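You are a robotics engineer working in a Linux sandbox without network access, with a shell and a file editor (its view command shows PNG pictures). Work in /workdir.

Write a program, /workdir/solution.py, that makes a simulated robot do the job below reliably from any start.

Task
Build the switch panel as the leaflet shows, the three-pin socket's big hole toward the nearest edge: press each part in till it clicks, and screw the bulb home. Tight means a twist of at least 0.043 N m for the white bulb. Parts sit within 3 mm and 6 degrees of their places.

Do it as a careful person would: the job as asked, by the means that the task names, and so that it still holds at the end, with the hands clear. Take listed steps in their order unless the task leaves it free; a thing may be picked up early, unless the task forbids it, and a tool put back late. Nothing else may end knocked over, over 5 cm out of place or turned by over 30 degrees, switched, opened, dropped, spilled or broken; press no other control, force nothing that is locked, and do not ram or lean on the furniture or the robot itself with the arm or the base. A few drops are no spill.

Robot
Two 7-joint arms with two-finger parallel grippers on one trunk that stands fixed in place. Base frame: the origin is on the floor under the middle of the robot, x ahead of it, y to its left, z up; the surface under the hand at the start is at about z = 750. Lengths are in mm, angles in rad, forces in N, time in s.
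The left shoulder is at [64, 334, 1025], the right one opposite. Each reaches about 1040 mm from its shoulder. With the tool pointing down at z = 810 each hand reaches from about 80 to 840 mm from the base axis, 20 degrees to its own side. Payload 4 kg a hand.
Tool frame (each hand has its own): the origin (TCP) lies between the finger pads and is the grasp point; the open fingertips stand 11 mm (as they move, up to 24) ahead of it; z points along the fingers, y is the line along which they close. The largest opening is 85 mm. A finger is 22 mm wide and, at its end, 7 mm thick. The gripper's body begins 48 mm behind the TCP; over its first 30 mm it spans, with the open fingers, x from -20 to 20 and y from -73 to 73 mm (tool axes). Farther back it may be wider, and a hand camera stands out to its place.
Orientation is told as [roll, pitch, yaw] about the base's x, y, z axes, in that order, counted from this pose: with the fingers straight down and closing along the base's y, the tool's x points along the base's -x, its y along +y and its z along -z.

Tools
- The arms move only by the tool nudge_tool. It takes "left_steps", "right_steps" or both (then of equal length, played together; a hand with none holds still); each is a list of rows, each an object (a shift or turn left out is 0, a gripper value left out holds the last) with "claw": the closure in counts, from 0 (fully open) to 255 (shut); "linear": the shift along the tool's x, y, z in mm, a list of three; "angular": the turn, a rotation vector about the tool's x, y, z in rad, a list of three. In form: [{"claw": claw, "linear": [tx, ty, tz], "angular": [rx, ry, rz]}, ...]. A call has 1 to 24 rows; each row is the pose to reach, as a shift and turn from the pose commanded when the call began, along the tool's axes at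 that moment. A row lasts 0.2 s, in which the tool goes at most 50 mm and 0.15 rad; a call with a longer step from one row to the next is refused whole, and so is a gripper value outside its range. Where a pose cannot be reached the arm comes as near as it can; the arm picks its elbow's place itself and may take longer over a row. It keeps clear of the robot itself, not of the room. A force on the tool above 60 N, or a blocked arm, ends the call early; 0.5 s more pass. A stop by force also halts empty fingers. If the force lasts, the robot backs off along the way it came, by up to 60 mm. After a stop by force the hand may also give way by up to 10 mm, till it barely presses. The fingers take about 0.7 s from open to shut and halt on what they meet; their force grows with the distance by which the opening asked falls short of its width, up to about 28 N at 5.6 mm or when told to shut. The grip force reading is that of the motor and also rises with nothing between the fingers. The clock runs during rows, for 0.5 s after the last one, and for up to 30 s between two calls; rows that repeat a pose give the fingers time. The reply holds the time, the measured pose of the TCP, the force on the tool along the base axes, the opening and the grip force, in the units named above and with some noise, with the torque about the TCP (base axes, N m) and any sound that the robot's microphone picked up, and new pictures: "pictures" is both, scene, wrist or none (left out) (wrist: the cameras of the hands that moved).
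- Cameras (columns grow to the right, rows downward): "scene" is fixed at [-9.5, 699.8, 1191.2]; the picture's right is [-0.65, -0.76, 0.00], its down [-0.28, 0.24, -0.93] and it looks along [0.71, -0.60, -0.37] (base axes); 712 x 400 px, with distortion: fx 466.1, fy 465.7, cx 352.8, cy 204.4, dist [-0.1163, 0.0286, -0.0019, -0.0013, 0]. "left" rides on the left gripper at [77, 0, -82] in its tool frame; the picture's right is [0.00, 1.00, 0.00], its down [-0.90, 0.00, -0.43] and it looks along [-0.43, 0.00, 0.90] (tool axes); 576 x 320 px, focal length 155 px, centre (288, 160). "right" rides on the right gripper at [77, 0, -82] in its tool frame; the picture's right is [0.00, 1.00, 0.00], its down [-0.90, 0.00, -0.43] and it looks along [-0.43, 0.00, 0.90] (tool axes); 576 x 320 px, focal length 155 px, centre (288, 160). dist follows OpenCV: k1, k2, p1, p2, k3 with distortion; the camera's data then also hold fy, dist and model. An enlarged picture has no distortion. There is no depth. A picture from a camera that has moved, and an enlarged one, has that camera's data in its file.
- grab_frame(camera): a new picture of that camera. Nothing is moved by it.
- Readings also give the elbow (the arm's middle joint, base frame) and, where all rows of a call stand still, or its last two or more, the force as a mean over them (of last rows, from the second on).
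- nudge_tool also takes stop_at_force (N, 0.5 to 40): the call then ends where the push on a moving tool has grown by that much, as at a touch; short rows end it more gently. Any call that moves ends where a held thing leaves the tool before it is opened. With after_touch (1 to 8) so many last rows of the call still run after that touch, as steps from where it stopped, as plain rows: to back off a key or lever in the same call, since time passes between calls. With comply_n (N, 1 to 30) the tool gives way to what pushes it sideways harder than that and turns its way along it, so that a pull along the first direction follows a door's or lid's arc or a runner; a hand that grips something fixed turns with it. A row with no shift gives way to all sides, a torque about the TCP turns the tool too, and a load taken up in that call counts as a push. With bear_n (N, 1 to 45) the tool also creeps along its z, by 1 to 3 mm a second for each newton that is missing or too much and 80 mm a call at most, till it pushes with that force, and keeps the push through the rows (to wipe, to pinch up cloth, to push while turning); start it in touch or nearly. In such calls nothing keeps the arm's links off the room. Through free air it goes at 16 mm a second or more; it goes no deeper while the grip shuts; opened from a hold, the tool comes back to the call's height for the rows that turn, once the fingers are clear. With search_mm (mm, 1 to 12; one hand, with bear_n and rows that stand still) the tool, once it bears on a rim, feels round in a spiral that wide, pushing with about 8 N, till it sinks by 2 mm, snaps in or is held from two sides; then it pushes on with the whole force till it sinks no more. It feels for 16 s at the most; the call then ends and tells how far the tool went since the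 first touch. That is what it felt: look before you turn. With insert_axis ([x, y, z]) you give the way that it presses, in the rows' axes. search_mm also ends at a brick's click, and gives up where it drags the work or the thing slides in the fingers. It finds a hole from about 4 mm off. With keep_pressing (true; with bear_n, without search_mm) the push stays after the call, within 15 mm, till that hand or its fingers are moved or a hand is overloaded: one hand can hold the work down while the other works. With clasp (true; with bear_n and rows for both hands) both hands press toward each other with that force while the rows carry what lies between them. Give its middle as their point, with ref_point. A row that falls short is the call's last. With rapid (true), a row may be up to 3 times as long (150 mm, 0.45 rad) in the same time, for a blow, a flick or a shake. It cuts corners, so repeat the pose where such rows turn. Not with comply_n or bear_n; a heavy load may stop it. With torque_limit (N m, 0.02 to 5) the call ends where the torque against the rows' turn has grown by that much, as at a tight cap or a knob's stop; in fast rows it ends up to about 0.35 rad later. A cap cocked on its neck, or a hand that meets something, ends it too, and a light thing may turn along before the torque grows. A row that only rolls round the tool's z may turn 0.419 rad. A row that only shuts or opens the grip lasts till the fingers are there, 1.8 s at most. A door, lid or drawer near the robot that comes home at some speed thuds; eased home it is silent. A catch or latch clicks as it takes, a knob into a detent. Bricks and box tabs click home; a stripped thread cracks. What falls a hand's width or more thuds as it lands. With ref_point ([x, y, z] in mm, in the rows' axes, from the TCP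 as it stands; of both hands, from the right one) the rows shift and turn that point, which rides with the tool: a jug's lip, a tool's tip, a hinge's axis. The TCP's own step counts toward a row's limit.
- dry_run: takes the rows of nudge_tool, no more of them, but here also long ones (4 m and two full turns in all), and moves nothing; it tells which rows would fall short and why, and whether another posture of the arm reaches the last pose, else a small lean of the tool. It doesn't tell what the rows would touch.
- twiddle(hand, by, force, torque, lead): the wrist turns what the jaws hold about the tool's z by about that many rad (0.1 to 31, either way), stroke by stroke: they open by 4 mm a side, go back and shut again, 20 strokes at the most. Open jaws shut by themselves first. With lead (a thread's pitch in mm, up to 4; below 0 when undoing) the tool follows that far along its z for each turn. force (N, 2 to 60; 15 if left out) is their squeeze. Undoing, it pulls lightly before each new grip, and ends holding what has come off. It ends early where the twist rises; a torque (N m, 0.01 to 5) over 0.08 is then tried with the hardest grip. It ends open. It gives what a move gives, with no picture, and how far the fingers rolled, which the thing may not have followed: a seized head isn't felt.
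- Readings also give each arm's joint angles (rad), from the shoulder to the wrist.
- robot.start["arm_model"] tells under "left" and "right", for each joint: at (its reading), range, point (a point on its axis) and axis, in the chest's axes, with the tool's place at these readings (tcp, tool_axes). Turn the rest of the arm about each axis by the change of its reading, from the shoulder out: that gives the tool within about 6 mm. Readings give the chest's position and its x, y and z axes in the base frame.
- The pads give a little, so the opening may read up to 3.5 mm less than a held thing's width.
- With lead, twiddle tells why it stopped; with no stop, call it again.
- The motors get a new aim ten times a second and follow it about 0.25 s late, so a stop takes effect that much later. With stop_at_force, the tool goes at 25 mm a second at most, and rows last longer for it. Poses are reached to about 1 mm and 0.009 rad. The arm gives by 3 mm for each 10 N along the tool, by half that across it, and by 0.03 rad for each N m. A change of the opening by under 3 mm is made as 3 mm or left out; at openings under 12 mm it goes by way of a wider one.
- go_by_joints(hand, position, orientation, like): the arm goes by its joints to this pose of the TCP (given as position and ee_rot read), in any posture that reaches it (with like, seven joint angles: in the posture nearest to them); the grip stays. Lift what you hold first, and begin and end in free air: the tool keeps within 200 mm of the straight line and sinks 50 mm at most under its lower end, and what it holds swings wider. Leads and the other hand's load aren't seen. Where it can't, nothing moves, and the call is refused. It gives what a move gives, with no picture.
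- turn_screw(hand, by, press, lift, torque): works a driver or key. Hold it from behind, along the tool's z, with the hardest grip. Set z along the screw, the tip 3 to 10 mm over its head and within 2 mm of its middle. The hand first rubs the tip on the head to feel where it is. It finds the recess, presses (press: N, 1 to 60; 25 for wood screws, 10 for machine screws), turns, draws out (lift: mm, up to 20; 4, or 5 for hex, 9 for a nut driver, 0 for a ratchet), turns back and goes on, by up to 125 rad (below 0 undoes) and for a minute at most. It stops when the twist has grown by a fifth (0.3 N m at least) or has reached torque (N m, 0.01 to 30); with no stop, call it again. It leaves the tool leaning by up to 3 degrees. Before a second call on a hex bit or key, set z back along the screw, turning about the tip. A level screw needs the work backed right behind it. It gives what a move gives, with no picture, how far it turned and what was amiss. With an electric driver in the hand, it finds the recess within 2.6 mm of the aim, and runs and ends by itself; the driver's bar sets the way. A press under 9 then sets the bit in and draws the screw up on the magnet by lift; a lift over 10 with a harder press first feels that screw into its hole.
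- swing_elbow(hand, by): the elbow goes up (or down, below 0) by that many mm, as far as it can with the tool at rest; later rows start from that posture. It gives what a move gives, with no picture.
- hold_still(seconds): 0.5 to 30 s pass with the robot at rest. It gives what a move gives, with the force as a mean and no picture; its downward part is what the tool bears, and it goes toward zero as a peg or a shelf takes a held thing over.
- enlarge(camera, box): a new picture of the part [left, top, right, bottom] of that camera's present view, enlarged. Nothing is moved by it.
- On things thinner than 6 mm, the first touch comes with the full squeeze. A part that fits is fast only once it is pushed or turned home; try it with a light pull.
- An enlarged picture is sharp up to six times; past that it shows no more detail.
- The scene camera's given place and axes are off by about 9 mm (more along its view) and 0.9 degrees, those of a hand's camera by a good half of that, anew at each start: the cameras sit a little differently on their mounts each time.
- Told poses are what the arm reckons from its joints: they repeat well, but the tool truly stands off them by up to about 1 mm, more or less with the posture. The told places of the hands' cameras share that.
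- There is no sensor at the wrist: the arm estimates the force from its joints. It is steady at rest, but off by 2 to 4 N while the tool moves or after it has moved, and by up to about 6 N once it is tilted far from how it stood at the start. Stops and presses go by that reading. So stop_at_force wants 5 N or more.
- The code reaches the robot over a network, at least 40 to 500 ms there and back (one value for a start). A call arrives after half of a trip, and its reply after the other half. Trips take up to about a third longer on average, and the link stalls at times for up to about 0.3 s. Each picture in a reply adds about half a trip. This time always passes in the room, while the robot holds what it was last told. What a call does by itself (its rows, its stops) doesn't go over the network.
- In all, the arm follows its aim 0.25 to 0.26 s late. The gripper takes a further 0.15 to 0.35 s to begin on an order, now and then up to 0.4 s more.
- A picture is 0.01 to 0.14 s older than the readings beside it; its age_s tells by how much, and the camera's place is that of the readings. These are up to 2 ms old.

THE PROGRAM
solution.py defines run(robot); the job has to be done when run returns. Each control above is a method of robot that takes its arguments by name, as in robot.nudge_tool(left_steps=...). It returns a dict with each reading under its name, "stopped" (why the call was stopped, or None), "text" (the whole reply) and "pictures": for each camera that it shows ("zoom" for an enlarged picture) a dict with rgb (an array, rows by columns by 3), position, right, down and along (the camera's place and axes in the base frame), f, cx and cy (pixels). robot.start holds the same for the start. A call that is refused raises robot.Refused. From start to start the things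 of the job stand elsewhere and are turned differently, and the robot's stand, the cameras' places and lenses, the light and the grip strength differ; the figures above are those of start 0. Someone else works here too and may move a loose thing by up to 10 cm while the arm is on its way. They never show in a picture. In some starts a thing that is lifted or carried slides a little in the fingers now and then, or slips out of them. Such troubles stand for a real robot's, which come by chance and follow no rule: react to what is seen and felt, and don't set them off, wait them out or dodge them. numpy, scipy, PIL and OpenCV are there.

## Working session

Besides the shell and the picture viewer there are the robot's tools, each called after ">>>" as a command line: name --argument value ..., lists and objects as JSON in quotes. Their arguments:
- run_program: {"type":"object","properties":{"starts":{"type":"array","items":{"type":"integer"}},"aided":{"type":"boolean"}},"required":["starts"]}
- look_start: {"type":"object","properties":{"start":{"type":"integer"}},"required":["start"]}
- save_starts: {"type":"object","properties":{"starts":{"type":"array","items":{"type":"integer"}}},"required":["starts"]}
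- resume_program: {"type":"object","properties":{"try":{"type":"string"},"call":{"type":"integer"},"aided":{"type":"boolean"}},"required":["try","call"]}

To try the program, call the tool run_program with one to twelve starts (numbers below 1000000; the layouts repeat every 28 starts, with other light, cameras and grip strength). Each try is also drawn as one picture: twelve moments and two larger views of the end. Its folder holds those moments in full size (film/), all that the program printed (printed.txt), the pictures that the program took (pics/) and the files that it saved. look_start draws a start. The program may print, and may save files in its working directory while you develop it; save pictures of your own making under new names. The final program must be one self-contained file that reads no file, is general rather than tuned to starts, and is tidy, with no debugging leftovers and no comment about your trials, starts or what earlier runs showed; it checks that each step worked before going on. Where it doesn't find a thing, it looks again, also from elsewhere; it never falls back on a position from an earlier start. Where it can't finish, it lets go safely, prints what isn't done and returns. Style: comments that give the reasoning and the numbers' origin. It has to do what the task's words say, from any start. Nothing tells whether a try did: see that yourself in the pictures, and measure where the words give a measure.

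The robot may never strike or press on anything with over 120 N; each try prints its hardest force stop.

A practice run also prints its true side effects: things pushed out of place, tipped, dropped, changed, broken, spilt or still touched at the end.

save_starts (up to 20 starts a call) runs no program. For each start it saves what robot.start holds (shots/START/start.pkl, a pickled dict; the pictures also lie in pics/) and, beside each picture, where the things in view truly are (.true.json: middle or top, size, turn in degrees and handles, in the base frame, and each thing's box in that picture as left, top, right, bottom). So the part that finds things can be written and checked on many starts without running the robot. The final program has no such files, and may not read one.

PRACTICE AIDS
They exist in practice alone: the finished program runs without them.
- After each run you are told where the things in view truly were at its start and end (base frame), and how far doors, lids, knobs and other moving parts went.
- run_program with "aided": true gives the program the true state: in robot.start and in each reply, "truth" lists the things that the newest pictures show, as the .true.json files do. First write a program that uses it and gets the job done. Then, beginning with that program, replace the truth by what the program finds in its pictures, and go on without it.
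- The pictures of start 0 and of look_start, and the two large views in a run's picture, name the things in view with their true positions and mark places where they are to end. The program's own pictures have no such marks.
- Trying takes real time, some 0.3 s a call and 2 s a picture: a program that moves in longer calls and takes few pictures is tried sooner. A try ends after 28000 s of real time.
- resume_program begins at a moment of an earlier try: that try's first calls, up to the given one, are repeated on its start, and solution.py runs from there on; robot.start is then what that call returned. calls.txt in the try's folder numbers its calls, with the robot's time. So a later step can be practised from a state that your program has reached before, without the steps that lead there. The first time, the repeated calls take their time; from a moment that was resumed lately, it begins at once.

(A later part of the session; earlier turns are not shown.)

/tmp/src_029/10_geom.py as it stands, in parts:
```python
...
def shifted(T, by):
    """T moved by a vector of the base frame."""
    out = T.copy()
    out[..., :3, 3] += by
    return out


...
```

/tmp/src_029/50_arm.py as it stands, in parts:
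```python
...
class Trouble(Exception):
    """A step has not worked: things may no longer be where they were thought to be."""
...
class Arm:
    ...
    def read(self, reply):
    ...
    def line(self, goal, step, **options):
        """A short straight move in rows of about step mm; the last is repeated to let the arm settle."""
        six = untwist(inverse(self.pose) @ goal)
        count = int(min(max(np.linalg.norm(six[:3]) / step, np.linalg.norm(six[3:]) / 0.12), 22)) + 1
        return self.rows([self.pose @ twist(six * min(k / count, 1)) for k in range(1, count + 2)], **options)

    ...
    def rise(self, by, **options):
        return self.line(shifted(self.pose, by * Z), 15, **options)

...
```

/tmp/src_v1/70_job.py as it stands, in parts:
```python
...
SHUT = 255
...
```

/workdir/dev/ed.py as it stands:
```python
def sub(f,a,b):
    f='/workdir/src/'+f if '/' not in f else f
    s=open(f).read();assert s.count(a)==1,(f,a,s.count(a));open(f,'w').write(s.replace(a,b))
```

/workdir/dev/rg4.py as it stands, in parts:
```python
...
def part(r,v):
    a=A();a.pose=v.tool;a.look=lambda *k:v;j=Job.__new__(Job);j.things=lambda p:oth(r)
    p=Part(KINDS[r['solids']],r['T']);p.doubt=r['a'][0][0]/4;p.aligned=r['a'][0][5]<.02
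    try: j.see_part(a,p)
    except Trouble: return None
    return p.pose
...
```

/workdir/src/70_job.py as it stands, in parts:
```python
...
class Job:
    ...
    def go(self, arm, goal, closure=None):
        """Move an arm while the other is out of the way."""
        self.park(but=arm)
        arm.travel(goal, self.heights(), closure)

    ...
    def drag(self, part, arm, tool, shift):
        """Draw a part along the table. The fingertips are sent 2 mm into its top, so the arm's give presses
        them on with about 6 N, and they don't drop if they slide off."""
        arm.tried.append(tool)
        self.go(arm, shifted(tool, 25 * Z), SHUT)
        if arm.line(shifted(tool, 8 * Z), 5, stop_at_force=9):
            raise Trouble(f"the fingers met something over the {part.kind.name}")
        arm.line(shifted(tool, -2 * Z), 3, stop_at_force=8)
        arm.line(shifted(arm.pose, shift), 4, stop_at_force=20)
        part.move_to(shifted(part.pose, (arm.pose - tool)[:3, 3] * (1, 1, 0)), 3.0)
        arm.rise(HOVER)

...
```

```bash
cd /workdir && cat dev/lg.sh; cat dev/dbg.py; grep -n "#463" runs/029_start61/printed.txt | head
```

```text
# lg.sh run : cleaned log
sed -e 's/stops so far: [0-9]*, the hardest at [0-9]* N//' -e 's/nudge_tool  *\/ /nudge_tool /' -e 's/; the commanded pose is now the measured one//' -e 's/stopped in row \([0-9]*\) ([a-z]* hand)/row\1/' runs/$1/printed.txt | grep -vE "nudge_tool *$|swing_elbow *$" | cut -c1-${2:-170}


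# ======== DEV ONLY ========
import pickle,time,traceback,os,base64,zlib,sys
np.set_printoptions(precision=1,suppress=True,linewidth=200)
PAD_OUT=2600
class D: hard=0;calls=0;n=0;t=0;job=None;on=True;reply=None;views=[];low=[]
class Rob:
    def __init__(s,r): s.r=r;s.start=r.start;s.Refused=r.Refused
    def __getattr__(s,name):
        f=getattr(s.r,name)
        def g(**k):
            r=f(**k);D.calls+=1
            if name=='enlarge': D.truth=r.get('truth')
            if 'time' in r: D.t=r['time'];D.reply=r
            odd=[l for l in r['text'].split('\n') if not l.startswith(('stops so far','left_','right_','time','chest','picture','truth','left joints allow','right joints allow')) and l.strip()]
            if (name!='enlarge' and (odd or name not in('nudge_tool','swing_elbow'))) or 'heard' in r['text']: print('      #%d %s'%(D.calls,name),' / '.join(odd).replace('the force on the tool changed by as much as was asked; the commanded pose now lies on the row\'s line, as far along as the tool got','force')[:400])
            m=re.search(r'hardest at (\d+)',r['text'])
            if m and int(m[1])>max(D.hard,45): D.hard=int(m[1]);print('      #%d HARDEST'%D.calls,m[1])
            return r
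        return g
def _ov(view,solids,T,others,T0):
    im=np.clip(view.rgb,0,255).astype('u1')[...,::-1].copy()
    s=outline_samples(view,solids,T,list(others),300)
    if s is not None:
        for u in view.project(s[0]): cv2.circle(im,(int(u[0]*16-8),int(u[1]*16-8)),9,(255,0,255),-1,cv2.LINE_AA,4)
    return im
_fit=fit
def fit(views,solids,T,others=(),*a,**k):
    T1,q=_fit(views,solids,T,others,*a,**k)
    who=sys._getframe(1).f_code.co_name
    if who=='<listcomp>': who=sys._getframe(2).f_code.co_name
    if who not in('rate','find_panel'):
        D.n+=1;d=np.r_[T1[:3,3]-T[:3,3],Rotation.from_matrix(T1[:3,:3]@T[:3,:3].T).as_rotvec()*57.3]
        print('    fit%d %s q %.2f'%(D.n,who,q),T1[:3,3],d,_err(solids,T1))
        cv2.imwrite('f%03d.jpg'%D.n,_ov(views[0],solids,T1,others,T))
        D.recs.append(dict(n=D.n,who=who,views=[v.rec for v in views],solids=_nm(solids),T=T,others=[(_nm(s),U) for s,U in others],a=a,k=k,T1=T1,q=q,truth=D.truth))
        pickle.dump(D.recs,open('fits.pkl','wb'))
    return T1,q
def _nm(s):
    if s[0] is PANEL[0]: return 'panel' if len(s)==len(PANEL) else ('panel',len(s))
    return next((k.name for k in KIT if k.solids is s),None)
D.recs=[];D.truth=None
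def _err(solids,T):
    if not D.truth: return ''
    L=D.truth['things'] if isinstance(D.truth,dict) else D.truth
    if solids[0] is PANEL[0]: solids=PANEL
    P=np.concatenate([s.points for s in solids]);m=apply(T,(P.min(0)+P.max(0))/2)
    if solids is PANEL: L=[t for t in L if 'box' in t['name']]
    L=[t for t in L if 'centre' in t]
    if not L: return ''
    t=min(L,key=lambda t:np.linalg.norm(m-t['centre']))
    if np.linalg.norm(m-t['centre'])>25: return ''
    return 'E %s %.0f'%(m-t['centre'],(np.degrees(np.arctan2(T[1,0],T[0,0]))-t.get('yaw',0)+45)%90-45)
_look=Arm.look
def look(s,p,span):
    v=_look(s,p,span);v.rec=(D.calls,s.name,s.gains,s.lens,s.mount,s.opening);return v
Arm.look=look
_bear=Arm.bear
def bear(s,force,wiggle=0,**o):
    z=s.pose.copy();_bear(s,force,wiggle,**o);print('    bear #%d'%D.calls,force,'WIGGLE' if wiggle else list(o),'z %.1f d'%s.pose[2,3],(s.pose-z)[:3,3],'%.1f deg'%(57.3*gap(s.pose,z)[1]),'F',np.array(D.reply[s.name+'_force']),'w',s.opening)
Arm.bear=bear
_lg=Arm.let_go
def let_go(s,slack):
    z=s.pose.copy();s.load=None;s.grip(claw(s.opening+slack));d=(s.pose-z)[:3,3]
    if np.abs(d).max()>1.5: print('    letgo jumped',d)
    s.rise(HOVER)
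Arm.let_go=let_go
_line=Arm.line
def line(s,goal,step,**o):
    r=_line(s,goal,step,**o)
    if (o and (r or step<=5)) or step<=3: print('    line #%d %s'%(D.calls,o.get('stop_at_force','')),'z %.1f err'%s.pose[2,3],(s.pose-goal)[:3,3],'%.1f deg'%(57.3*gap(s.pose,goal)[1]),'F',np.array(D.reply[s.name+'_force']),'w',s.opening)
    return r
Arm.line=line
def _ln(T): return '%d%s'%(np.degrees(angle_between(T[:3,2],-Z)),'v' if T[2,0]<-.05 else '')
_take=Job.take
def take(s,m,slack):
    print('  t=%.0f #%d'%(D.t,D.calls),m.part.kind.name,m.arm.name,m.part.pose[:3,3],_ln(m.part.pose@m.grip.pose),'>',_ln(m.goal@m.grip.pose),m.place[1] if m.place else m.goal[:3,3],'w',m.grip.width,'short %.1f cost %.1f'%(m.short,m.cost),'askew'*m.grip.askew,'slack',slack)
    return _take(s,m,slack)
Job.take=take
_drag=Job.drag
def drag(s,part,arm,tool,shift):
    print('  t=%.0f #%d DRAG'%(D.t,D.calls),part.kind.name,arm.name,part.pose[:3,3],_ln(tool),shift);_drag(s,part,arm,tool,shift)
Job.drag=drag
_press=Job.press
def press(s,part,seat,force):
    a=_press(s,part,seat,force);print('    pressed',a.name,_ln(a.pose));return a
Job.press=press
_fp=find_parts
_ex=examine
def examine(views,kinds,place,known,earlier):
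    G=_ex(views,kinds,place,known,earlier);G.sort(key=lambda g:-g[0])
    print('    EXAMINE #%d'%D.calls,place,len(views),[(k.name,round(float(sc),2),T[:3,3].round().tolist(),int(np.degrees(np.arccos(np.clip(T[2,2],-1,1))))) for sc,k,T in G[:2]])
    if views and G: cv2.imwrite('e%03d.jpg'%D.calls,np.hstack([_ov(v,G[0][1].solids,G[0][2],known,None) for v in views]))
    return G
def find_parts(views,wanted,known,allowed,earlier,closer):
    F=_fp(views,wanted,known,allowed,earlier,closer);miss=list(wanted)
    for sc,k,T in F: miss.remove(k)
    print('  SURVEY #%d'%D.calls,len(F),'missing',[k.name for k in miss],'low',[(k.name,T[:3,3].round().tolist(),round(float(sc),2)) for sc,k,T in F if sc<0.55 or T[2,3]>772])
    D.found=F;return F
_survey=Job.survey
def survey(s):
    old=list(s.loose);_survey(s);save_state(s)
    if old: print('  NEW',[(p.kind.name,p.pose[:3,3].round().tolist(),round(float(p.pose[2,2]),2)) for p in s.loose if not any(q.kind is p.kind and gap(p.pose,q.pose)[0]<6 for q in old)])
Job.survey=survey
_fn=Job.fit_next
def fit_next(s):
    _fn(s);save_state(s)
Job.fit_next=fit_next
KINDS={k.name:k for k in KIT}
def save_state(j):
    st=dict(model=MODEL,panel=j.panel,top=np.packbits(j.top),clutter=(j.clutter-TABLE).round().astype('i2'),todo=[(k.name,a) for k,a in j.todo],built=[(s.points,s.colour,s.mark,s.sunk,s.through) for s in j.built[len(PANEL):]],
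      loose=[(p.kind.name,p.pose,p.doubt,p.aligned) for p in j.loose],arms=[(a.lens,a.f,a.size,a.mount,a.gains) for a in j.arms],calls=D.calls)
    open('state%03d.pkl'%D.calls,'wb').write(zlib.compress(pickle.dumps(st)))
_Job=Job
def make_job(robot):
    global MODEL
    if 'STATE' not in globals():
        MODEL=robot.start['arm_model'];return _Job(Rob(robot)),False
    st=pickle.loads(zlib.decompress(base64.b64decode(STATE)));MODEL=st['model'];r=Rob(robot);r.start=dict(robot.start)
    r.start['arm_model']=MODEL;r.start['pictures']={h:dict(position=[0,0,0],right=X,down=Y,along=Z,f=1,rgb=np.zeros((3,3,3))) for h in('left','right')};r.start['text']=''
    if 'left_position' not in r.start:
        q=robot.hold_still(seconds=0.5);q.pop('pictures',None);q['text']='';r.start.update(q);st['calls']+=1
    j=_Job(r);j.panel=st['panel'];j.top=np.unpackbits(st['top'])[:GROUND[...,0].size].reshape(GROUND.shape[:2])>0;j.clutter=(st['clutter']+TABLE).astype('f4')
    j.todo=[(KINDS[k],a) for k,a in st['todo']];j.built=PANEL+([Solid(*s) for s in st['built']] if 'built' in st else [s.moved(T) for k,T in st['seated'] for s in KINDS[k].solids])
    for k,T,l,q in st['loose']: p=Part(KINDS[k],T);p.doubt=l;p.aligned=q;j.loose.append(p)
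    for a,v in zip(j.arms,st['arms']): a.lens,a.f,a.size,a.mount,a.gains=v
    D.calls=st['calls'];return j,True
_run=run
def run(robot):
    global Job
    j,resumed=make_job(robot);t0=time.time();Job=lambda r:j
    if resumed:
        def skip():
            del j.survey
        j.survey=skip
    if 'hook' in globals(): hook(j)
    try: _run(robot)
    except Exception: print(traceback.format_exc()[-1500:])
    print('real %.0f'%(time.time()-t0));print('.'*int(globals().get('PAD_OUT',0)))
269:      #463 nudge_tool heard: snap / stopped in row 10 (right hand): the force on the tool passed its limit at 60 N (the readings are from after the stop); the commanded pose is now the measured one
270:      #463 HARDEST 60
271:    bear #463 20 ['comply_n'] z 824.0 d [ 1.4 -0.4 -5.9] 1.1 deg F [ 0.3  0.1 -0.2] w 35.8
```

```bash
cd /workdir && sed -n 235,285p runs/029_start61/printed.txt | cut -c1-200; echo ------; grep -n -A12 "DRAG red" runs/029_start68/printed.txt | cut -c1-200 | head -70
```

```text
    line #419 7 z 813.8 err [0.  0.  1.9] 0.0 deg F [-1.3 -1.   3.7] w 57.0
    letgo jumped [ 0.1  0.  -2. ]
    fit103 see_panel q 0.85 [647.9  59.2 792. ] [ 0.4  0.3 -0.  -0.   0.1  0.1] E [ 0.9 -0.8  0.5] 0
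      #425 nudge_tool stopped in row 6 (right hand): force
    line #425 6 z 830.0 err [ 0.2 -0.2  4.5] 0.5 deg F [-0.8  0.3  0.4] w 35.8
      #426 nudge_tool heard: snap
    bear #426 20 ['comply_n'] z 824.2 d [ 1.3  0.6 -5.8] 0.2 deg F [-2.  -2.5 20. ] w 37.8
      #427 nudge_tool stopped in row 4 (right hand): the held thing left the tool; the commanded pose is now the measured one
    pressed right 19
  t=876 #427 white switch left [781.1 198.7 761.8] 9 > 8 [421.    0.6 761.8] w 57 short 0.0 cost 3.9  slack 16
    fit104 see_part q 0.60 [780.8 198.3 761.8] [-0.3 -0.4 -0.   0.   0.1 -0.2] E [-0.2 -0.1 -0.4] 0
    fit105 see_part q 0.61 [780.9 198.3 761.8] [-3.2 -0.4 -0.  -0.   0.  -0.1] E [-0.2 -0.1 -0.4] 0
    fit106 see_part q 0.60 [780.8 198.3 761.8] [ 2.7 -0.4 -0.1  0.   0.1 -0.2] E [-0.2 -0.1 -0.4] 0
    fit107 see_part q 0.60 [780.8 198.4 761.8] [-0.3 -3.4 -0.   0.   0.1 -0.2] E [-0.2 -0.1 -0.4] 0
    fit108 see_part q 0.61 [780.8 198.3 761.8] [-0.3  2.6 -0.  -0.   0.1 -0.2] E [-0.2 -0.2 -0.4] 0
    line #432 9 z 776.0 err [-0.6  0.2 -0.1] 0.0 deg F [-0.3 -0.7  1.4] w 73.3
    fit109 see_held q 0.65 [419.1   0.8 796. ] [-1.3 -0.6 -0.6  0.2 -0.2 -0.1] E [-0.8 -0.7 -0.2] -1
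    fit110 see_held q 0.62 [418.9   0.6 796.6] [-1.6 -0.8 -0.   0.4 -0.6 -0. ] E [-1.1 -0.9  0.4] -1
      #438 nudge_tool stopped in row 5 (left hand): force
    line #438 6 z 777.4 err [ 0.5 -0.3  2.5] 0.4 deg F [0.6 0.2 2.1] w 57.0
  t=907 #440 white switch right [421.4   0.3 761.8] 28v > 50 (-25, -46, 0) w 57 short 8.8 cost 2.0  slack 16
    fit111 see_part q 0.95 [423.    0.5 761.8] [ 1.6  0.2  0.1 -0.2  0.4 -0.1] E [ 1.1 -1.  -0.4] 0
    line #445 9 z 774.9 err [ 0.2 -0.1  0.3] 0.3 deg F [-0.4 -1.6 -0.3] w 73.3
    fit112 see_held q 0.94 [602.4  83.  841.4] [ 0.4 -0.9 -0.4 -0.   0.   0.1] E [ 0.4 -1.   0.3] 0
    fit113 see_held q 0.96 [602.4  83.  841.2] [ 0.4 -0.9 -0.6 -0.6  0.   0.1] E [ 0.4 -1.   0.1] 0
    fit114 see_panel q 0.91 [647.8  58.8 791.3] [-0.1 -0.4 -0.7 -0.   0.1  0. ] E [ 0.8 -1.2 -0.1] 0
    line #452  z 824.2 err [ 0.4 -0.3  0.3] 0.3 deg F [-1.9  1.6 -0.8] w 57.0
    line #453 14 z 815.7 err [0.2 0.  2.8] 0.4 deg F [-1.5  0.1  5.3] w 57.0
      #454 nudge_tool the right tool went since the first touch: [-0.6, -0.4, -3.4] / stopped in row 10 (right hand): it sank and bears again, or is held from two sides; the commanded pose is now the 
    bear #454 10 ['search_mm'] z 812.4 d [-0.6 -0.3 -3.3] 1.0 deg F [-1.7  1.4  0.9] w 57.0
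    line #455 7 z 812.4 err [0.  0.  0.7] 0.1 deg F [-2.2  1.   2.6] w 57.0
    fit115 see_panel q 0.89 [648.1  59.3 792. ] [ 0.3  0.5  0.  -0.   0.   0. ] E [ 1.1 -0.7  0.6] 0
      #462 nudge_tool stopped in row 6 (right hand): force
    line #462 6 z 829.9 err [-0.4  1.2  5.1] 0.4 deg F [-1.4 -0.3  1.1] w 35.8
      #463 nudge_tool heard: snap / stopped in row 10 (right hand): the force on the tool passed its limit at 60 N (the readings are from after the stop); the commanded pose is now the measured one
      #463 HARDEST 60
    bear #463 20 ['comply_n'] z 824.0 d [ 1.4 -0.4 -5.9] 1.1 deg F [ 0.3  0.1 -0.2] w 35.8
    pressed right 9
  t=961 #464 white switch left [862.6 359.7 761.1] 30 > 31 [620.  345.1 761.8] w 57 short 0.0 cost 4.4  slack 16
    fit116 see_part q 0.88 [862.1 359.2 761.2] [-0.5 -0.5  0.1  0.1  0.1  0.1] E [-0.8 -0.2 -1. ] 0
    line #469 9 z 775.7 err [-0.7 -0.5 -0.5] 0.2 deg F [ 0.6 -1.9  1.8] w 73.0
    fit117 see_held q 0.76 [619.5 345.2 796.8] [-0.5  0.3  0.4 -0.3 -0.  -0.2] E [-0.5 -0.9 -0.4] -1
    fit118 see_held q 0.88 [619.4 345.3 798.2] [-0.6  0.4  1.8 -1.3 -0.1 -0.3] E [-0.6 -0.8  1. ] -1
    line #475 6 z 776.3 err [0.2 0.1 1.7] 0.1 deg F [-0.7 -0.4  5.8] w 57.0
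  t=991 #477 white switch left [620.2 345.2 761.8] 48v > 29 (-105, -46, 0) w 57 short 2.9 cost 1.7  slack 16
    fit119 see_part q 0.90 [620.4 345.5 761.4] [ 0.3  0.3 -0.4 -0.2  0.1 -0.4] E [-0.6  0.5 -0.8] -0
    line #482 9 z 774.3 err [-0.1 -0.3 -0.1] 0.3 deg F [0.6 1.7 0.1] w 73.3
    fit120 see_held q 0.97 [600.5 163.1 843.6] [-0.6 -0.4 -0.2 -0.1 -0.1  0. ] E [-0.5  0.1 -0.5] 0
    fit121 see_held q 0.99 [600.5 163.  843.5] [-0.6 -0.4 -0.3 -0.8 -0.1  0. ] E [-0.5  0.  -0.6] 0
    fit122 see_panel q 0.88 [646.5  59.8 791.4] [-1.6  0.5 -0.6 -0.1  0.1 -0. ] E [-0.5 -0.2 -0. ] 0
    line #489  z 830.4 err [-0.6 -0.9 -0.4] 0.2 deg F [-0.4 -1.6  1.3] w 57.3
------
259:  t=875 #391 DRAG red indicator right [ 706.2 -462.6  761.8] 9 [40.  0.  0.]
260-    line #393 9 z 808.7 err [-0.1  0.8  0.2] 0.4 deg F [-0.9  0.9 -1. ] w 0.0
261-    line #394 8 z 799.2 err [ 0.5 -0.9  0.7] 0.3 deg F [-1.3  3.2  0.4] w 0.0
262-    line #395 20 z 798.8 err [-0.7  0.4 -0.4] 0.0 deg F [-2.3  0.1 -0.7] w 0.0
263-  t=894 #396 red indicator right [ 746.  -463.1  761.8] 9 > 8 [ 434.7 -243.3  761.8] w 57 short 0.0 cost 3.5  slack 16
264-    fit103 see_part q 0.00 [ 745.5 -462.4  761.8] [-0.5  0.7  0.   0.  -0.   1.3] 
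265-    fit104 see_part q 0.00 [ 749.2 -463.3  761.8] [ 0.2 -0.2 -0.  -0.  -0.  -0.1] 
266-    fit105 see_part q 0.00 [ 738.6 -462.1  761.8] [-4.4  1.   0.  -0.  -0.  -2.4] 
267-    fit106 see_part q 0.00 [ 742.7 -459.3  761.8] [-3.3  0.9  0.  -0.  -0.  -0. ] 
268-    fit107 see_part q 0.00 [ 743.5 -466.6  761.8] [-2.5 -0.5  0.   0.  -0.   0.4] 
269-Looking again: the red indicator isn't where it was seen
270-    fit108 refit q 0.93 [626.4 -36.1 792. ] [ 0.8  0.1 -0.  -0.   0.  -0.1] E [-0.6 -0.1  0.5] -0
271-  SURVEY #443 5 missing [] low []
--
273:  t=966 #443 DRAG red indicator right [ 706.6 -462.8  761.8] 9 [40.  0.  0.]
274-    line #446 9 z 808.7 err [-0.4 -0.2  0.2] 0.3 deg F [-2.6  3.  -1.6] w 0.0
275-    line #447 8 z 799.2 err [-0.1 -0.   0.7] 0.5 deg F [-0.8  2.1  0.6] w 0.0
276-    line #448 20 z 797.9 err [ 0.1  0.6 -1.3] 0.0 deg F [ 1.4  2.5 -0.2] w 0.0
277-  t=1002 #449 red indicator right [ 746.7 -462.2  761.8] 9 > 8 [ 434.7 -243.3  761.8] w 57 short 0.0 cost 3.5  slack 16
278-    fit109 see_part q 0.00 [ 744.1 -461.5  761.8] [-2.6  0.6  0.  -0.  -0.  -0.7] 
279-    fit110 see_part q 0.00 [ 748.6 -461.9  761.8] [-1.   0.2  0.  -0.  -0.  -0.7] 
280-    fit111 see_part q 0.00 [ 742.8 -461.5  761.8] [-0.9  0.7  0.   0.  -0.   0.3] 
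281-    fit112 see_part q 0.00 [ 744.4 -458.8  761.8] [-2.3  0.4  0.  -0.   0.  -1.5] 
282-    fit113 see_part q 0.00 [ 743.5 -465.1  761.8] [-3.1  0.1  0.  -0.  -0.   0.2] 
283-Looking again: the red indicator isn't where it was seen
284-    fit114 refit q 0.91 [626.4 -36.  792. ] [-0.   0.2 -0.   0.   0.  -0. ] E [-0.6  0.   0.5] -0
285-  SURVEY #496 5 missing [] low []
--
287:  t=1072 #496 DRAG red indicator right [ 712.4 -462.6  761.8] 9 [40.  0.  0.]
288-    line #499 9 z 808.4 err [-0.3 -1.2 -0.1] 0.1 deg F [-1.9  1.1 -0.7] w 0.0
289-    line #500 8 z 799.3 err [0.4 0.  0.8] 0.0 deg F [-0.9  2.5  1.7] w 0.0
290-    line #501 20 z 799.0 err [ 0.2  0.3 -0.3] 0.1 deg F [-1.1  3.3 -1.4] w 0.0
291-  t=1108 #502 red indicator right [ 753.  -462.3  761.8] 8 > 8 [ 436.7 -245.3  761.8] w 57 short 0.0 cost 3.5  slack 16
292-    fit115 see_part q 0.00 [ 753.  -461.6  761.8] [ 0.1  0.7 -0.   0.   0.   1. ] 
293-    fit116 see_part q 0.00 [ 755.8 -462.3  761.8] [-0.2 -0.   0.  -0.  -0.  -0.2] 
294-    fit117 see_part q 0.00 [ 747.6 -462.2  761.8] [-2.4  0.1  0.  -0.  -0.  -1.2] 
295-    fit118 see_part q 0.00 [ 753.3 -459.2  761.8] [ 0.4  0.1 -0.   0.   0.   1.1] 
296-    fit119 see_part q 0.00 [ 752.7 -465.2  761.8] [-0.3  0.1 -0.   0.   0.   0.6] 
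297-Looking again: the red indicator isn't where it was seen
298-    fit120 refit q 0.88 [626.4 -36.  792. ] [ 0.  0. -0.  0.  0. -0.] E [-0.6  0.   0.5] -0
299-  SURVEY #549 5 missing [] low []
--
301:  t=1179 #549 DRAG red indicator right [ 712.6 -462.7  761.8] 9v [37.6 13.7  0. ]
302-    line #553 9 z 809.1 err [-0.3 -0.   0.6] 0.3 deg F [-1.4  2.7 -0.9] w 0.0
303-    line #554 8 z 799.2 err [-0.  -0.3  0.7] 0.5 deg F [-1.8  2.7 -0.6] w 0.0
304-    line #555 20 z 798.7 err [-0.1 -0.8 -0.5] 0.1 deg F [-1.   1.3  1.6] w 0.0
305-  t=1220 #556 red indicator right [ 750.  -450.1  761.8] 8 > 8 [ 436.7 -245.3  761.8] w 57 short 0.0 cost 3.5  slack 16
306-    fit121 see_part q 0.83 [ 751.9 -449.6  761.7] [ 1.9  0.6 -0.1 -0.  -0.1 -0.5] E [-0.6 -0.8 -0.6] -0
307-    line #560 9 z 775.4 err [ 0.6  0.1 -0.7] 0.1 deg F [-0.8  2.  -0.8] w 72.8
308-    fit122 see_held q 0.51 [ 435.8 -245.   797.2] [-0.6 -0.1 -0.1  0.   0.   0.1] E [-0.9  0.3  0.9] -0
309-    fit123 see_held q 0.55 [ 435.9 -245.1  796.7] [-0.4 -0.2 -0.6  0.7  0.4  0. ] E [-0.8  0.2  0.5] -0
310-    fit124 see_held q 0.66 [ 437.2 -246.4  793.6] [ 1.2 -2.3  1.2  1.6  1.  -0. ] E [ 0.4 -1.2 -2.6] -1
311-    line #566 6 z 777.9 err [ 0.5 -0.4 -0.4] 0.2 deg F [-2.   1.8  0.1] w 56.8
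312-  t=1248 #568 red indicator right [ 437.2 -245.7  761.8] 38v > 39 (95, -46, 0) w 57 short 6.0 cost 1.7  slack 16
313-    fit125 see_part q 0.91 [ 437.2 -245.8  761.4] [-0.  -0.1 -0.4  0.3  0.2  0.5] E [ 0.4 -1.5 -0.9] 0
```

```bash
cd /workdir && grep -H HARDEST runs/*/printed.txt | awk '{print $1,$NF}' | sed 's/\/printed.txt://' | tr '\n' ';'; echo; ls -d runs/* | wc -l; for d in runs/029_*; do echo "$d ex $(grep -c EXAMINE $d/printed.txt) wig $(grep -c WIGGLE $d/printed.txt) $(grep -E '^real' $d/printed.txt) $(grep -E 't=[0-9]+' $d/printed.txt | tail -1 | cut -c1-14)"; grep -m1 SURVEY $d/printed.txt | cut -c1-200; done; grep -h EXAMINE runs/029_*/printed.txt | cut -c1-190 | head -30
```

```text
runs/026_start23 60;runs/029_start61 60;
98
runs/029_start55 ex 1 wig 0 real 1263   t=1118 #547 
  SURVEY #51 18 missing [] low [('green plug', [676.0, -305.0, 772.0], 0.71)]
runs/029_start57 ex 0 wig 1 real 1296   t=1116 #596 
  SURVEY #46 18 missing [] low []
runs/029_start61 ex 1 wig 0 real 1415   t=1322 #619 
  SURVEY #50 18 missing [] low []
runs/029_start62 ex 1 wig 0 real 1206   t=1036 #510 
  SURVEY #51 18 missing [] low []
runs/029_start68 ex 1 wig 1 real 1475   t=1497 #668 
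  SURVEY #51 18 missing [] low []
runs/029_start71 ex 2 wig 1 real 1313   t=1253 #573 
  SURVEY #51 18 missing [] low []
runs/029_start72 ex 2 wig 1 real 1416   t=1458 #583 
  SURVEY #51 18 missing [] low []
runs/029_start75 ex 1 wig 0 real 1262   t=1157 #531 
  SURVEY #51 18 missing [] low []
runs/029_start76 ex 0 wig 0 real 1218   t=1120 #523 
  SURVEY #46 18 missing [] low []
runs/029_start77 ex 3 wig 1 real 1251   t=1102 #567 
  SURVEY #60 18 missing [] low []
    EXAMINE #51 [ 674.3 -301.   764. ] 2 [('green plug', 0.71, [676.0, -305.0, 772.0], 1), ('green plug', 0.71, [676.0, -305.0, 772.0], 1)]
    EXAMINE #50 [865.  353.4 764. ] 2 [('white switch', 0.63, [862.0, 359.0, 761.0], 79)]
    EXAMINE #51 [ 419.7 -157.4  764. ] 2 [('black plug', 0.66, [423.0, -152.0, 764.0], 0), ('black plug', 0.27, [424.0, -153.0, 763.0], 0)]
    EXAMINE #51 [ 384.2 -424.4  764. ] 2 [('batten holder', 0.79, [373.0, -418.0, 762.0], 0), ('batten holder', 0.78, [373.0, -418.0, 762.0], 0)]
    EXAMINE #51 [ 581.3 -331.7  764. ] 2 [('two-pin socket', 0.83, [584.0, -333.0, 766.0], 0), ('two-pin socket', 0.09, [583.0, -330.0, 773.0], 52)]
    EXAMINE #287 [ 584.4 -332.6  761.8] 2 [('two-pin socket', 0.85, [584.0, -332.0, 765.0], 0), ('two-pin socket', 0.08, [584.0, -337.0, 770.0], 52)]
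    EXAMINE #51 [ 637.2 -267.2  764. ] 2 [('green plug', 0.75, [624.0, -265.0, 759.0], 90), ('green plug', 0.5, [645.0, -260.0, 759.0], 90)]
    EXAMINE #459 [ 628.3 -264.1  758.8] 2 [('green plug', 0.79, [624.0, -265.0, 759.0], 89), ('green plug', 0.76, [624.0, -265.0, 759.0], 90)]
    EXAMINE #51 [ 406.7 -376.3  764. ] 2 [('two-pin socket', 0.83, [408.0, -379.0, 766.0], 0), ('two-pin socket', 0.2, [407.0, -376.0, 773.0], 52)]
    EXAMINE #51 [627.3 266.  764. ] 2 [('white switch', 0.83, [639.0, 257.0, 762.0], 79), ('two-pin socket', 0.52, [639.0, 257.0, 762.0], 79)]
    EXAMINE #55 [650.4 235.7 764. ] 2 [('two-pin socket', 0.51, [640.0, 257.0, 761.0], 80), ('two-pin socket', 0.51, [639.0, 257.0, 762.0], 79)]
    EXAMINE #60 [ 562.6 -375.9  764. ] 2 [('two-pin socket', 0.78, [560.0, -380.0, 765.0], 0), ('two-pin socket', 0.15, [563.0, -381.0, 773.0], 52)]
```

```bash
cd /workdir && cat dev/mk.sh dev/ed.py; awk 'length>120{print FILENAME":"FNR": "length}' src/*.py; grep -h -A4 "DRAG" runs/02[5-9]*/printed.txt | grep -E "DRAG|line #[0-9]+ (8|20) " | cut -c1-130 | head -60; ls runs/029_start57; python3 -m pyflakes --version; python3 -m pycodestyle --version
```

```text
cd /workdir; cat src/*.py "$@" > solution.py; python3 -c "import ast;ast.parse(open('solution.py').read())"
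def sub(f,a,b):
    f='/workdir/src/'+f if '/' not in f else f
    s=open(f).read();assert s.count(a)==1,(f,a,s.count(a));open(f,'w').write(s.replace(a,b))
src/20_models.py:35: 122
src/20_models.py:172: 121
src/20_models.py:182: 126
src/20_models.py:194: 124
src/20_models.py:214: 122
src/30_vision.py:76: 121
src/35_find.py:37: 122
src/35_find.py:66: 121
src/35_find.py:138: 128
src/35_find.py:157: 139
src/35_find.py:175: 122
src/35_find.py:181: 129
src/35_find.py:264: 124
src/45_room.py:35: 127
src/45_room.py:88: 122
src/50_arm.py:120: 123
src/60_plan.py:146: 122
src/60_plan.py:170: 122
src/60_plan.py:171: 128
src/60_plan.py:172: 136
src/70_job.py:51: 123
src/70_job.py:60: 126
src/70_job.py:128: 123
DRAG green plug [ 864.5 -192.4  758.8]
DRAG bulb [ 675.8 -404.6  762. ]
DRAG black plug [ 550.4 -226.   762.5]
  t=309 #146 DRAG three-pin socket right [ 846.5 -375.   766. ] 29 [-40.   0.   0.]
    line #150 8 z 800.7 err [0.1 0.8 2.3] 0.6 deg F [ 0.7 -1.   4.9] w 0.0
    line #151 20 z 800.6 err [ 1.2 -0.6 -0.1] 0.0 deg F [ 2.6 -0.9  5.4] w 0.0
  t=673 #308 DRAG fuse left [192.5 504.7 762.3] 19v [37.6 13.7  0. ]
    line #312 8 z 800.7 err [ 0.2  0.  -0.4] 0.3 deg F [ 2.   0.3 -0.2] w 0.0
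    line #313 20 z 801.2 err [-0.3  0.6  0.5] 0.2 deg F [ 1.1 -1.2 -0.8] w 0.0
  t=892 #410 DRAG fuse left [192.5 504.7 762.5] 29v [30.6 25.7  0. ]
    line #413 8 z 800.8 err [-0.2  0.3 -0.5] 0.4 deg F [ 3.3 -0.4  0.6] w 0.0
    line #414 20 z 801.5 err [ 0.6 -0.7  0.7] 0.0 deg F [ 1.2 -0.7 -0.7] w 0.0
  t=416 #213 DRAG three-pin socket right [ 916.4 -278.7  765.6] 39 [-37.6 -13.7   0. ]
    line #216 8 z 799.9 err [ 0.7 -0.5  2.7] 0.3 deg F [0.  0.7 1.7] w 0.0
    line #217 20 z 799.8 err [-0.1  0.6 -0.1] 0.1 deg F [2.  2.2 0.4] w 0.0
  t=1427 #640 DRAG green plug right [ 821.2 -346.   758.7] 19 [-91.9 -77.1   0. ]
    line #643 8 z 794.4 err [ 0.6 -0.2  2.2] 0.2 deg F [-1.2  0.8  3.4] w 0.0
    line #644 20 z 792.6 err [-1.   0.3 -1.8] 0.3 deg F [-0.7  1.2  1.6] w 0.0
  t=1514 #692 DRAG green plug right [ 811.1 -360.3  759. ] 19 [-40.   69.3   0. ]
    line #696 8 z 794.4 err [-0.2 -0.3  1.9] 0.3 deg F [-1.4  0.9  4.4] w 0.0
    line #697 20 z 793.4 err [-0.1  0.1 -1. ] 0.1 deg F [-0.5  0.7  0.2] w 0.0
  t=1067 #553 DRAG green plug right [ 848.6 -199.3  758.8] 29 [-75.2 -27.4   0. ]
    line #556 8 z 793.7 err [ 0.  -0.3  1.4] 0.4 deg F [ 1.1 -0.3  2.5] w 0.0
    line #557 20 z 793.5 err [ 0.3  0.1 -0.2] 0.3 deg F [ 0.9  0.9 -0.4] w 0.0
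  t=1138 #605 DRAG green plug right [ 812.4 -212.5  758.9] 19 [-40.  -69.3   0. ]
    line #609 8 z 793.9 err [0.  0.2 1.5] 0.4 deg F [ 0.6 -1.9  3. ] w 0.0
    line #610 20 z 793.1 err [ 0.  -0.1 -0.8] 0.2 deg F [-0.3  0.8 -0.8] w 0.0
  t=875 #391 DRAG red indicator right [ 706.2 -462.6  761.8] 9 [40.  0.  0.]
    line #394 8 z 799.2 err [ 0.5 -0.9  0.7] 0.3 deg F [-1.3  3.2  0.4] w 0.0
    line #395 20 z 798.8 err [-0.7  0.4 -0.4] 0.0 deg F [-2.3  0.1 -0.7] w 0.0
  t=966 #443 DRAG red indicator right [ 706.6 -462.8  761.8] 9 [40.  0.  0.]
    line #447 8 z 799.2 err [-0.1 -0.   0.7] 0.5 deg F [-0.8  2.1  0.6] w 0.0
    line #448 20 z 797.9 err [ 0.1  0.6 -1.3] 0.0 deg F [ 1.4  2.5 -0.2] w 0.0
  t=1072 #496 DRAG red indicator right [ 712.4 -462.6  761.8] 9 [40.  0.  0.]
    line #500 8 z 799.3 err [0.4 0.  0.8] 0.0 deg F [-0.9  2.5  1.7] w 0.0
    line #501 20 z 799.0 err [ 0.2  0.3 -0.3] 0.1 deg F [-1.1  3.3 -1.4] w 0.0
  t=1179 #549 DRAG red indicator right [ 712.6 -462.7  761.8] 9v [37.6 13.7  0. ]
    line #554 8 z 799.2 err [-0.  -0.3  0.7] 0.5 deg F [-1.8  2.7 -0.6] w 0.0
    line #555 20 z 798.7 err [-0.1 -0.8 -0.5] 0.1 deg F [-1.   1.3  1.6] w 0.0
  t=309 #143 DRAG three-pin socket right [ 916.8 -278.8  766.2] 39 [-37.6 -13.7   0. ]
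    line #147 8 z 798.9 err [0.3 0.1 1.1] 0.2 deg F [ 1.9 -1.   1.7] w 0.0
    line #148 20 z 799.1 err [-0.3  0.4  0.2] 0.1 deg F [ 3.3 -0.3  2.5] w 0.0
  t=888 #462 DRAG green plug right [ 821.5 -346.1  758.9] 19 [-91.9 -77.1   0. ]
    line #465 8 z 795.1 err [ 0.9 -0.5  2.7] 0.1 deg F [-1.9  1.3  4. ] w 0.0
    line #466 20 z 793.1 err [-0.4  0.2 -2. ] 0.4 deg F [0.8 3.3 0.5] w 0.0
calls.txt
f001.jpg
f002.jpg
f003.jpg
f004.jpg
f005.jpg
f006.jpg
f007.jpg
f008.jpg
f009.jpg
f010.jpg
f011.jpg
f012.jpg
f013.jpg
f014.jpg
f015.jpg
f016.jpg
f017.jpg
f018.jpg
f019.jpg
f020.jpg
f021.jpg
f022.jpg
f023.jpg
f024.jpg
f025.jpg
f026.jpg
f027.jpg
f028.jpg
f029.jpg
f030.jpg
f031.jpg
f032.jpg
f033.jpg
f034.jpg
f035.jpg
f036.jpg
f037.jpg
f038.jpg
f039.jpg
f040.jpg
f041.jpg
f042.jpg
f043.jpg
f044.jpg
f045.jpg
f046.jpg
f047.jpg
f048.jpg
f049.jpg
f050.jpg
f051.jpg
f052.jpg
f053.jpg
f054.jpg
f055.jpg
f056.jpg
f057.jpg
f058.jpg
f059.jpg
f060.jpg
f061.jpg
f062.jpg
f063.jpg
f064.jpg
f065.jpg
f066.jpg
f067.jpg
f068.jpg
f069.jpg
f070.jpg
f071.jpg
f072.jpg
f073.jpg
f074.jpg
f075.jpg
f076.jpg
f077.jpg
f078.jpg
f079.jpg
f080.jpg
f081.jpg
f082.jpg
f083.jpg
f084.jpg
f085.jpg
f086.jpg
f087.jpg
f088.jpg
f089.jpg
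f090.jpg
f091.jpg
f092.jpg
f093.jpg
f094.jpg
f095.jpg
f096.jpg
f097.jpg
f098.jpg
f099.jpg
f100.jpg
f101.jpg
f102.jpg
f103.jpg
f104.jpg
f105.jpg
f106.jpg
f107.jpg
f108.jpg
f109.jpg
f110.jpg
f111.jpg
f112.jpg
f113.jpg
f114.jpg
f115.jpg
f116.jpg
f117.jpg
f118.jpg
f119.jpg
f120.jpg
f121.jpg
f122.jpg
f123.jpg
f124.jpg
f125.jpg
f126.jpg
f127.jpg
f128.jpg
f129.jpg
f130.jpg
f131.jpg
f132.jpg
f133.jpg
f134.jpg
f135.jpg
f136.jpg
f137.jpg
f138.jpg
f139.jpg
f140.jpg
f141.jpg
f142.jpg
f143.jpg
f144.jpg
f145.jpg
f146.jpg
f147.jpg
f148.jpg
f149.jpg
f150.jpg
f151.jpg
f152.jpg
f153.jpg
film
film.png
fits.pkl
pics
printed.txt
solution.py
state046.pkl
state096.pkl
state157.pkl
state188.pkl
state231.pkl
state267.pkl
state285.pkl
state308.pkl
state323.pkl
state346.pkl
state370.pkl
state392.pkl
state415.pkl
state437.pkl
state475.pkl
state492.pkl
state514.pkl
state529.pkl
state560.pkl
state579.pkl
state627.pkl
python3.13: No module named pyflakes
python3.13: No module named pycodestyle
```

```bash
cd /workdir && python3 - <<'E'
exec(open('dev/ed.py').read())
sub('70_job.py','''        """Draw a part along the table. The fingertips are sent 2 mm into its top, so the arm's give presses
        them on with about 6 N, and they don't drop if they slide off."""
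        arm.tried.append(tool)
        self.go(arm, shifted(tool, 25 * Z), SHUT)
        if arm.line(shifted(tool, 8 * Z), 5, stop_at_force=9):
            raise Trouble(f"the fingers met something over the {part.kind.name}")
        arm.line(shifted(tool, -2 * Z), 3, stop_at_force=8)
''','''        """Draw a part along the table. The fingertips are sent 2 mm past their touch on its top, so the arm's give
        presses them on with some 6 N, and they don't drop if they slide off."""
        arm.tried.append(tool)
        self.go(arm, shifted(tool, 25 * Z), SHUT)
        if arm.line(shifted(tool, 8 * Z), 5, stop_at_force=9):
            raise Trouble(f"the fingers met something over the {part.kind.name}")
        if not arm.line(shifted(tool, -7 * Z), 2, stop_at_force=6):
            raise Trouble(f"the {part.kind.name} isn't under the fingertips")
        arm.rise(-2)
''')
E
ls runs/029_start68/state* runs/029_start77/state* | tr '\n' ' '; cat dev/res.sh; cat dev/x1.py; grep -n -B3 -A40 "DRAG green" runs/029_start77/printed.txt | grep -vE "see_part q 0.[0-3]" | cut -c1-170 | head -50
```

```text
runs/029_start68/state051.pkl runs/029_start68/state075.pkl runs/029_start68/state107.pkl runs/029_start68/state142.pkl runs/029_start68/state160.pkl runs/029_start68/state180.pkl runs/029_start68/state207.pkl runs/029_start68/state231.pkl runs/029_start68/state255.pkl runs/029_start68/state278.pkl runs/029_start68/state304.pkl runs/029_start68/state335.pkl runs/029_start68/state373.pkl runs/029_start68/state391.pkl runs/029_start68/state443.pkl runs/029_start68/state496.pkl runs/029_start68/state549.pkl runs/029_start68/state594.pkl runs/029_start68/state609.pkl runs/029_start68/state646.pkl runs/029_start68/state665.pkl runs/029_start68/state700.pkl runs/029_start77/state060.pkl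 runs/029_start77/state084.pkl runs/029_start77/state106.pkl runs/029_start77/state142.pkl runs/029_start77/state174.pkl runs/029_start77/state194.pkl runs/029_start77/state211.pkl runs/029_start77/state234.pkl runs/029_start77/state258.pkl runs/029_start77/state283.pkl runs/029_start77/state319.pkl runs/029_start77/state354.pkl runs/029_start77/state391.pkl runs/029_start77/state409.pkl runs/029_start77/state446.pkl runs/029_start77/state462.pkl runs/029_start77/state514.pkl runs/029_start77/state546.pkl runs/029_start77/state564.pkl runs/029_start77/state597.pkl # usage: res.sh statefile files...
s=$1; shift
python3 -c "import base64;print('STATE=',repr(base64.b64encode(open('$s','rb').read()).decode()))" > /tmp/state.py
sh dev/mk.sh /tmp/state.py dev/dbg.py "$@"
def hook(j):
    def fn():
        for p in sorted(j.loose,key=lambda p:p.kind is not GREEN_PLUG):
            for rep in range(1):
                a=p.pose.copy();print('DRAG',p.kind.name,a[:3,3])
                try:
                    arm,tool,shift=plan_drag(j.arms,p,j.heights(p),j.top);print(arm.name,_ln(tool),shift)
                    j.drag(p);print('   moved',(p.pose-a)[:3,3],'turn %.0f'%(57.3*gap(p.pose,a)[1]),'F',D.reply[arm.name+'_force'])
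                except Trouble as t: print('   TROUBLE',t)
        j.todo=[]
    j.fit_next=fn
PAD_OUT=0
298-    line #459 14 z 830.1 err [-0.1 -0.3 -0.5] 0.5 deg F [-3.2  3.7  0.4] w 27.6
299-      #460 nudge_tool heard: snap
300-    bear #460 20 ['comply_n'] z 828.8 d [-0.7  0.6 -1.3] 0.5 deg F [-4.4  1.5 18.8] w 27.6
301:  t=888 #462 DRAG green plug right [ 821.5 -346.1  758.9] 19 [-91.9 -77.1   0. ]
302-    line #464 9 z 801.7 err [-0.4  0.3 -0.7] 0.1 deg F [-1.6  2.8  0.8] w 0.0
303-    line #465 8 z 795.1 err [ 0.9 -0.5  2.7] 0.1 deg F [-1.9  1.3  4. ] w 0.0
304-    line #466 20 z 793.1 err [-0.4  0.2 -2. ] 0.4 deg F [0.8 3.3 0.5] w 0.0
305-  t=905 #467 green plug right [ 730.1 -423.5  758.9] 0 > 0 [389.8  -3.9 759. ] w 36 short 0.0 cost 3.4  slack 16
311-Looking again: the green plug isn't where it was seen
312-    fit121 refit q 0.92 [597.2  10.5 792. ] [-0.  1. -0.  0.  0. -0.] E [0.2 0.5 0.5] 0
313-  SURVEY #514 3 missing [] low []
314-  NEW [('green plug', [809.0, -359.0, 759.0], -0.0)]
315-  t=959 #514 green plug right [ 808.9 -358.7  758.8] 29 > 29 [ 494.  -355.5  759. ] w 36 short 0.0 cost 6.1  slack 16
316-    fit122 see_part q 0.83 [ 808.7 -359.7  758.8] [-0.3 -1.   0.  -0.1  0.1 -1.8] 
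317-    line #519 9 z 777.4 err [ 0.3 -0.4  0.3] 0.2 deg F [-1.6  2.5  1.3] w 52.0
318-    fit123 see_held q 0.96 [ 492.7 -357.2  793.7] [-1.3 -2.1 -0.1  0.1  0.   0.2] 
319-    fit124 see_held q 0.97 [ 492.7 -357.3  794. ] [-1.3 -2.2  0.2  0.3  0.   0.3] 
320-    line #526 6 z 777.0 err [ 0.1 -0.   1.1] 0.3 deg F [0.5 1.7 4. ] w 36.1
321-  t=998 #528 green plug right [ 494.1 -355.5  759. ] 40v > 50 (140, -46, 8) w 36 short 0.0 cost 1.5  slack 16
322-    fit125 see_part q 0.91 [ 494.6 -356.5  759. ] [ 0.4 -1.   0.  -0.1 -0.1  0. ] 
323-    line #533 9 z 775.5 err [ 0.1 -0.3  0.2] 0.4 deg F [-1.9  4.1  0.8] w 52.9
324-    fit126 see_held q 0.76 [ 552.  -131.1  847.4] [-0.2 -1.1 -0.2  0.2 -0.  -0.1] 
325-    fit127 see_held q 0.77 [ 552.  -131.1  847.9] [-0.3 -1.1  0.3  0.8 -0.1 -0.1] 
326-    fit128 see_panel q 0.92 [596.8   9.5 791.2] [-0.5 -1.  -0.8  0.   0.   0.2] E [-0.2 -0.5 -0.3] 0
327-    line #541  z 841.0 err [0.5 0.  0.6] 0.2 deg F [-2.1  3.   0. ] w 36.1
328-    line #542 14 z 832.3 err [ 0.6 -0.4  2.9] 0.4 deg F [-1.9  2.9  5.9] w 36.1
329-      #543 nudge_tool the right tool went since the first touch: [-1.8, 2.5, -1.8]
330-    bear #543 10 ['search_mm'] z 830.6 d [-1.7  2.4 -1.7] 1.0 deg F [-2.2 -8.7  9.6] w 36.1
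331-      #544 nudge_tool heard: snap
332-    bear #544 20 ['comply_n'] z 825.6 d [-0.4 -1.2 -5. ] 2.3 deg F [-0.1 -0.3 15.3] w 36.1
333-  t=1046 #546 black plug right [ 452.9 -154.3  763.1] 10 > 9 (-10, 42, 8) w 38 short 0.0 cost 0.0  slack 16
334-    fit129 see_part q 0.69 [ 453.1 -156.1  763.1] [ 0.3 -1.8 -0.   0.   0.  -0.4] 
335-    fit130 see_part q 0.68 [ 453.2 -156.1  763.1] [-2.7 -1.8 -0.   0.1 -0.  -0.4] 
336-    fit131 see_part q 0.70 [ 453.1 -156.1  763.1] [ 3.3 -1.8  0.   0.   0.1 -0.4] 
337-    fit132 see_part q 0.69 [ 453.1 -156.1  763.1] [ 0.3 -4.8  0.   0.1  0.  -0.4] 
338-    fit133 see_part q 0.69 [ 453.2 -156.1  763.1] [ 0.3  1.2 -0.  -0.   0.  -0.4] 
339-    line #551 9 z 791.4 err [-0.  -0.1 -0.4] 0.2 deg F [-1.2  1.8  1.7] w 53.6
340-    fit134 see_held q 0.67 [638.7  20.8 847.9] [-0.4  0.   0.   0.1 -0.1 -0.1] 
341-    fit135 see_held q 0.65 [638.6  21.1 848.1] [-0.5  0.3  0.3  0.6 -0.2 -0.1] 
```

```bash
cd /workdir && cat > dev/x3.py <<'E'
def hook(j):
    _fn=j.fit_next
    def fn():
        _fn();j.todo=[]
    j.fit_next=fn
PAD_OUT=0
E
sh dev/res.sh runs/029_start77/state462.pkl dev/x3.py; head -3 runs/029_start77/calls.txt; sed -n 461,464p runs/029_start77/calls.txt | cut -c1-120
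```

```text
1 5.4 s nudge_tool
2 7.0 s nudge_tool
3 12.4 s nudge_tool
461 886.0 s nudge_tool
462 887.8 s nudge_tool
463 895.1 s nudge_tool
464 896.6 s nudge_tool
```

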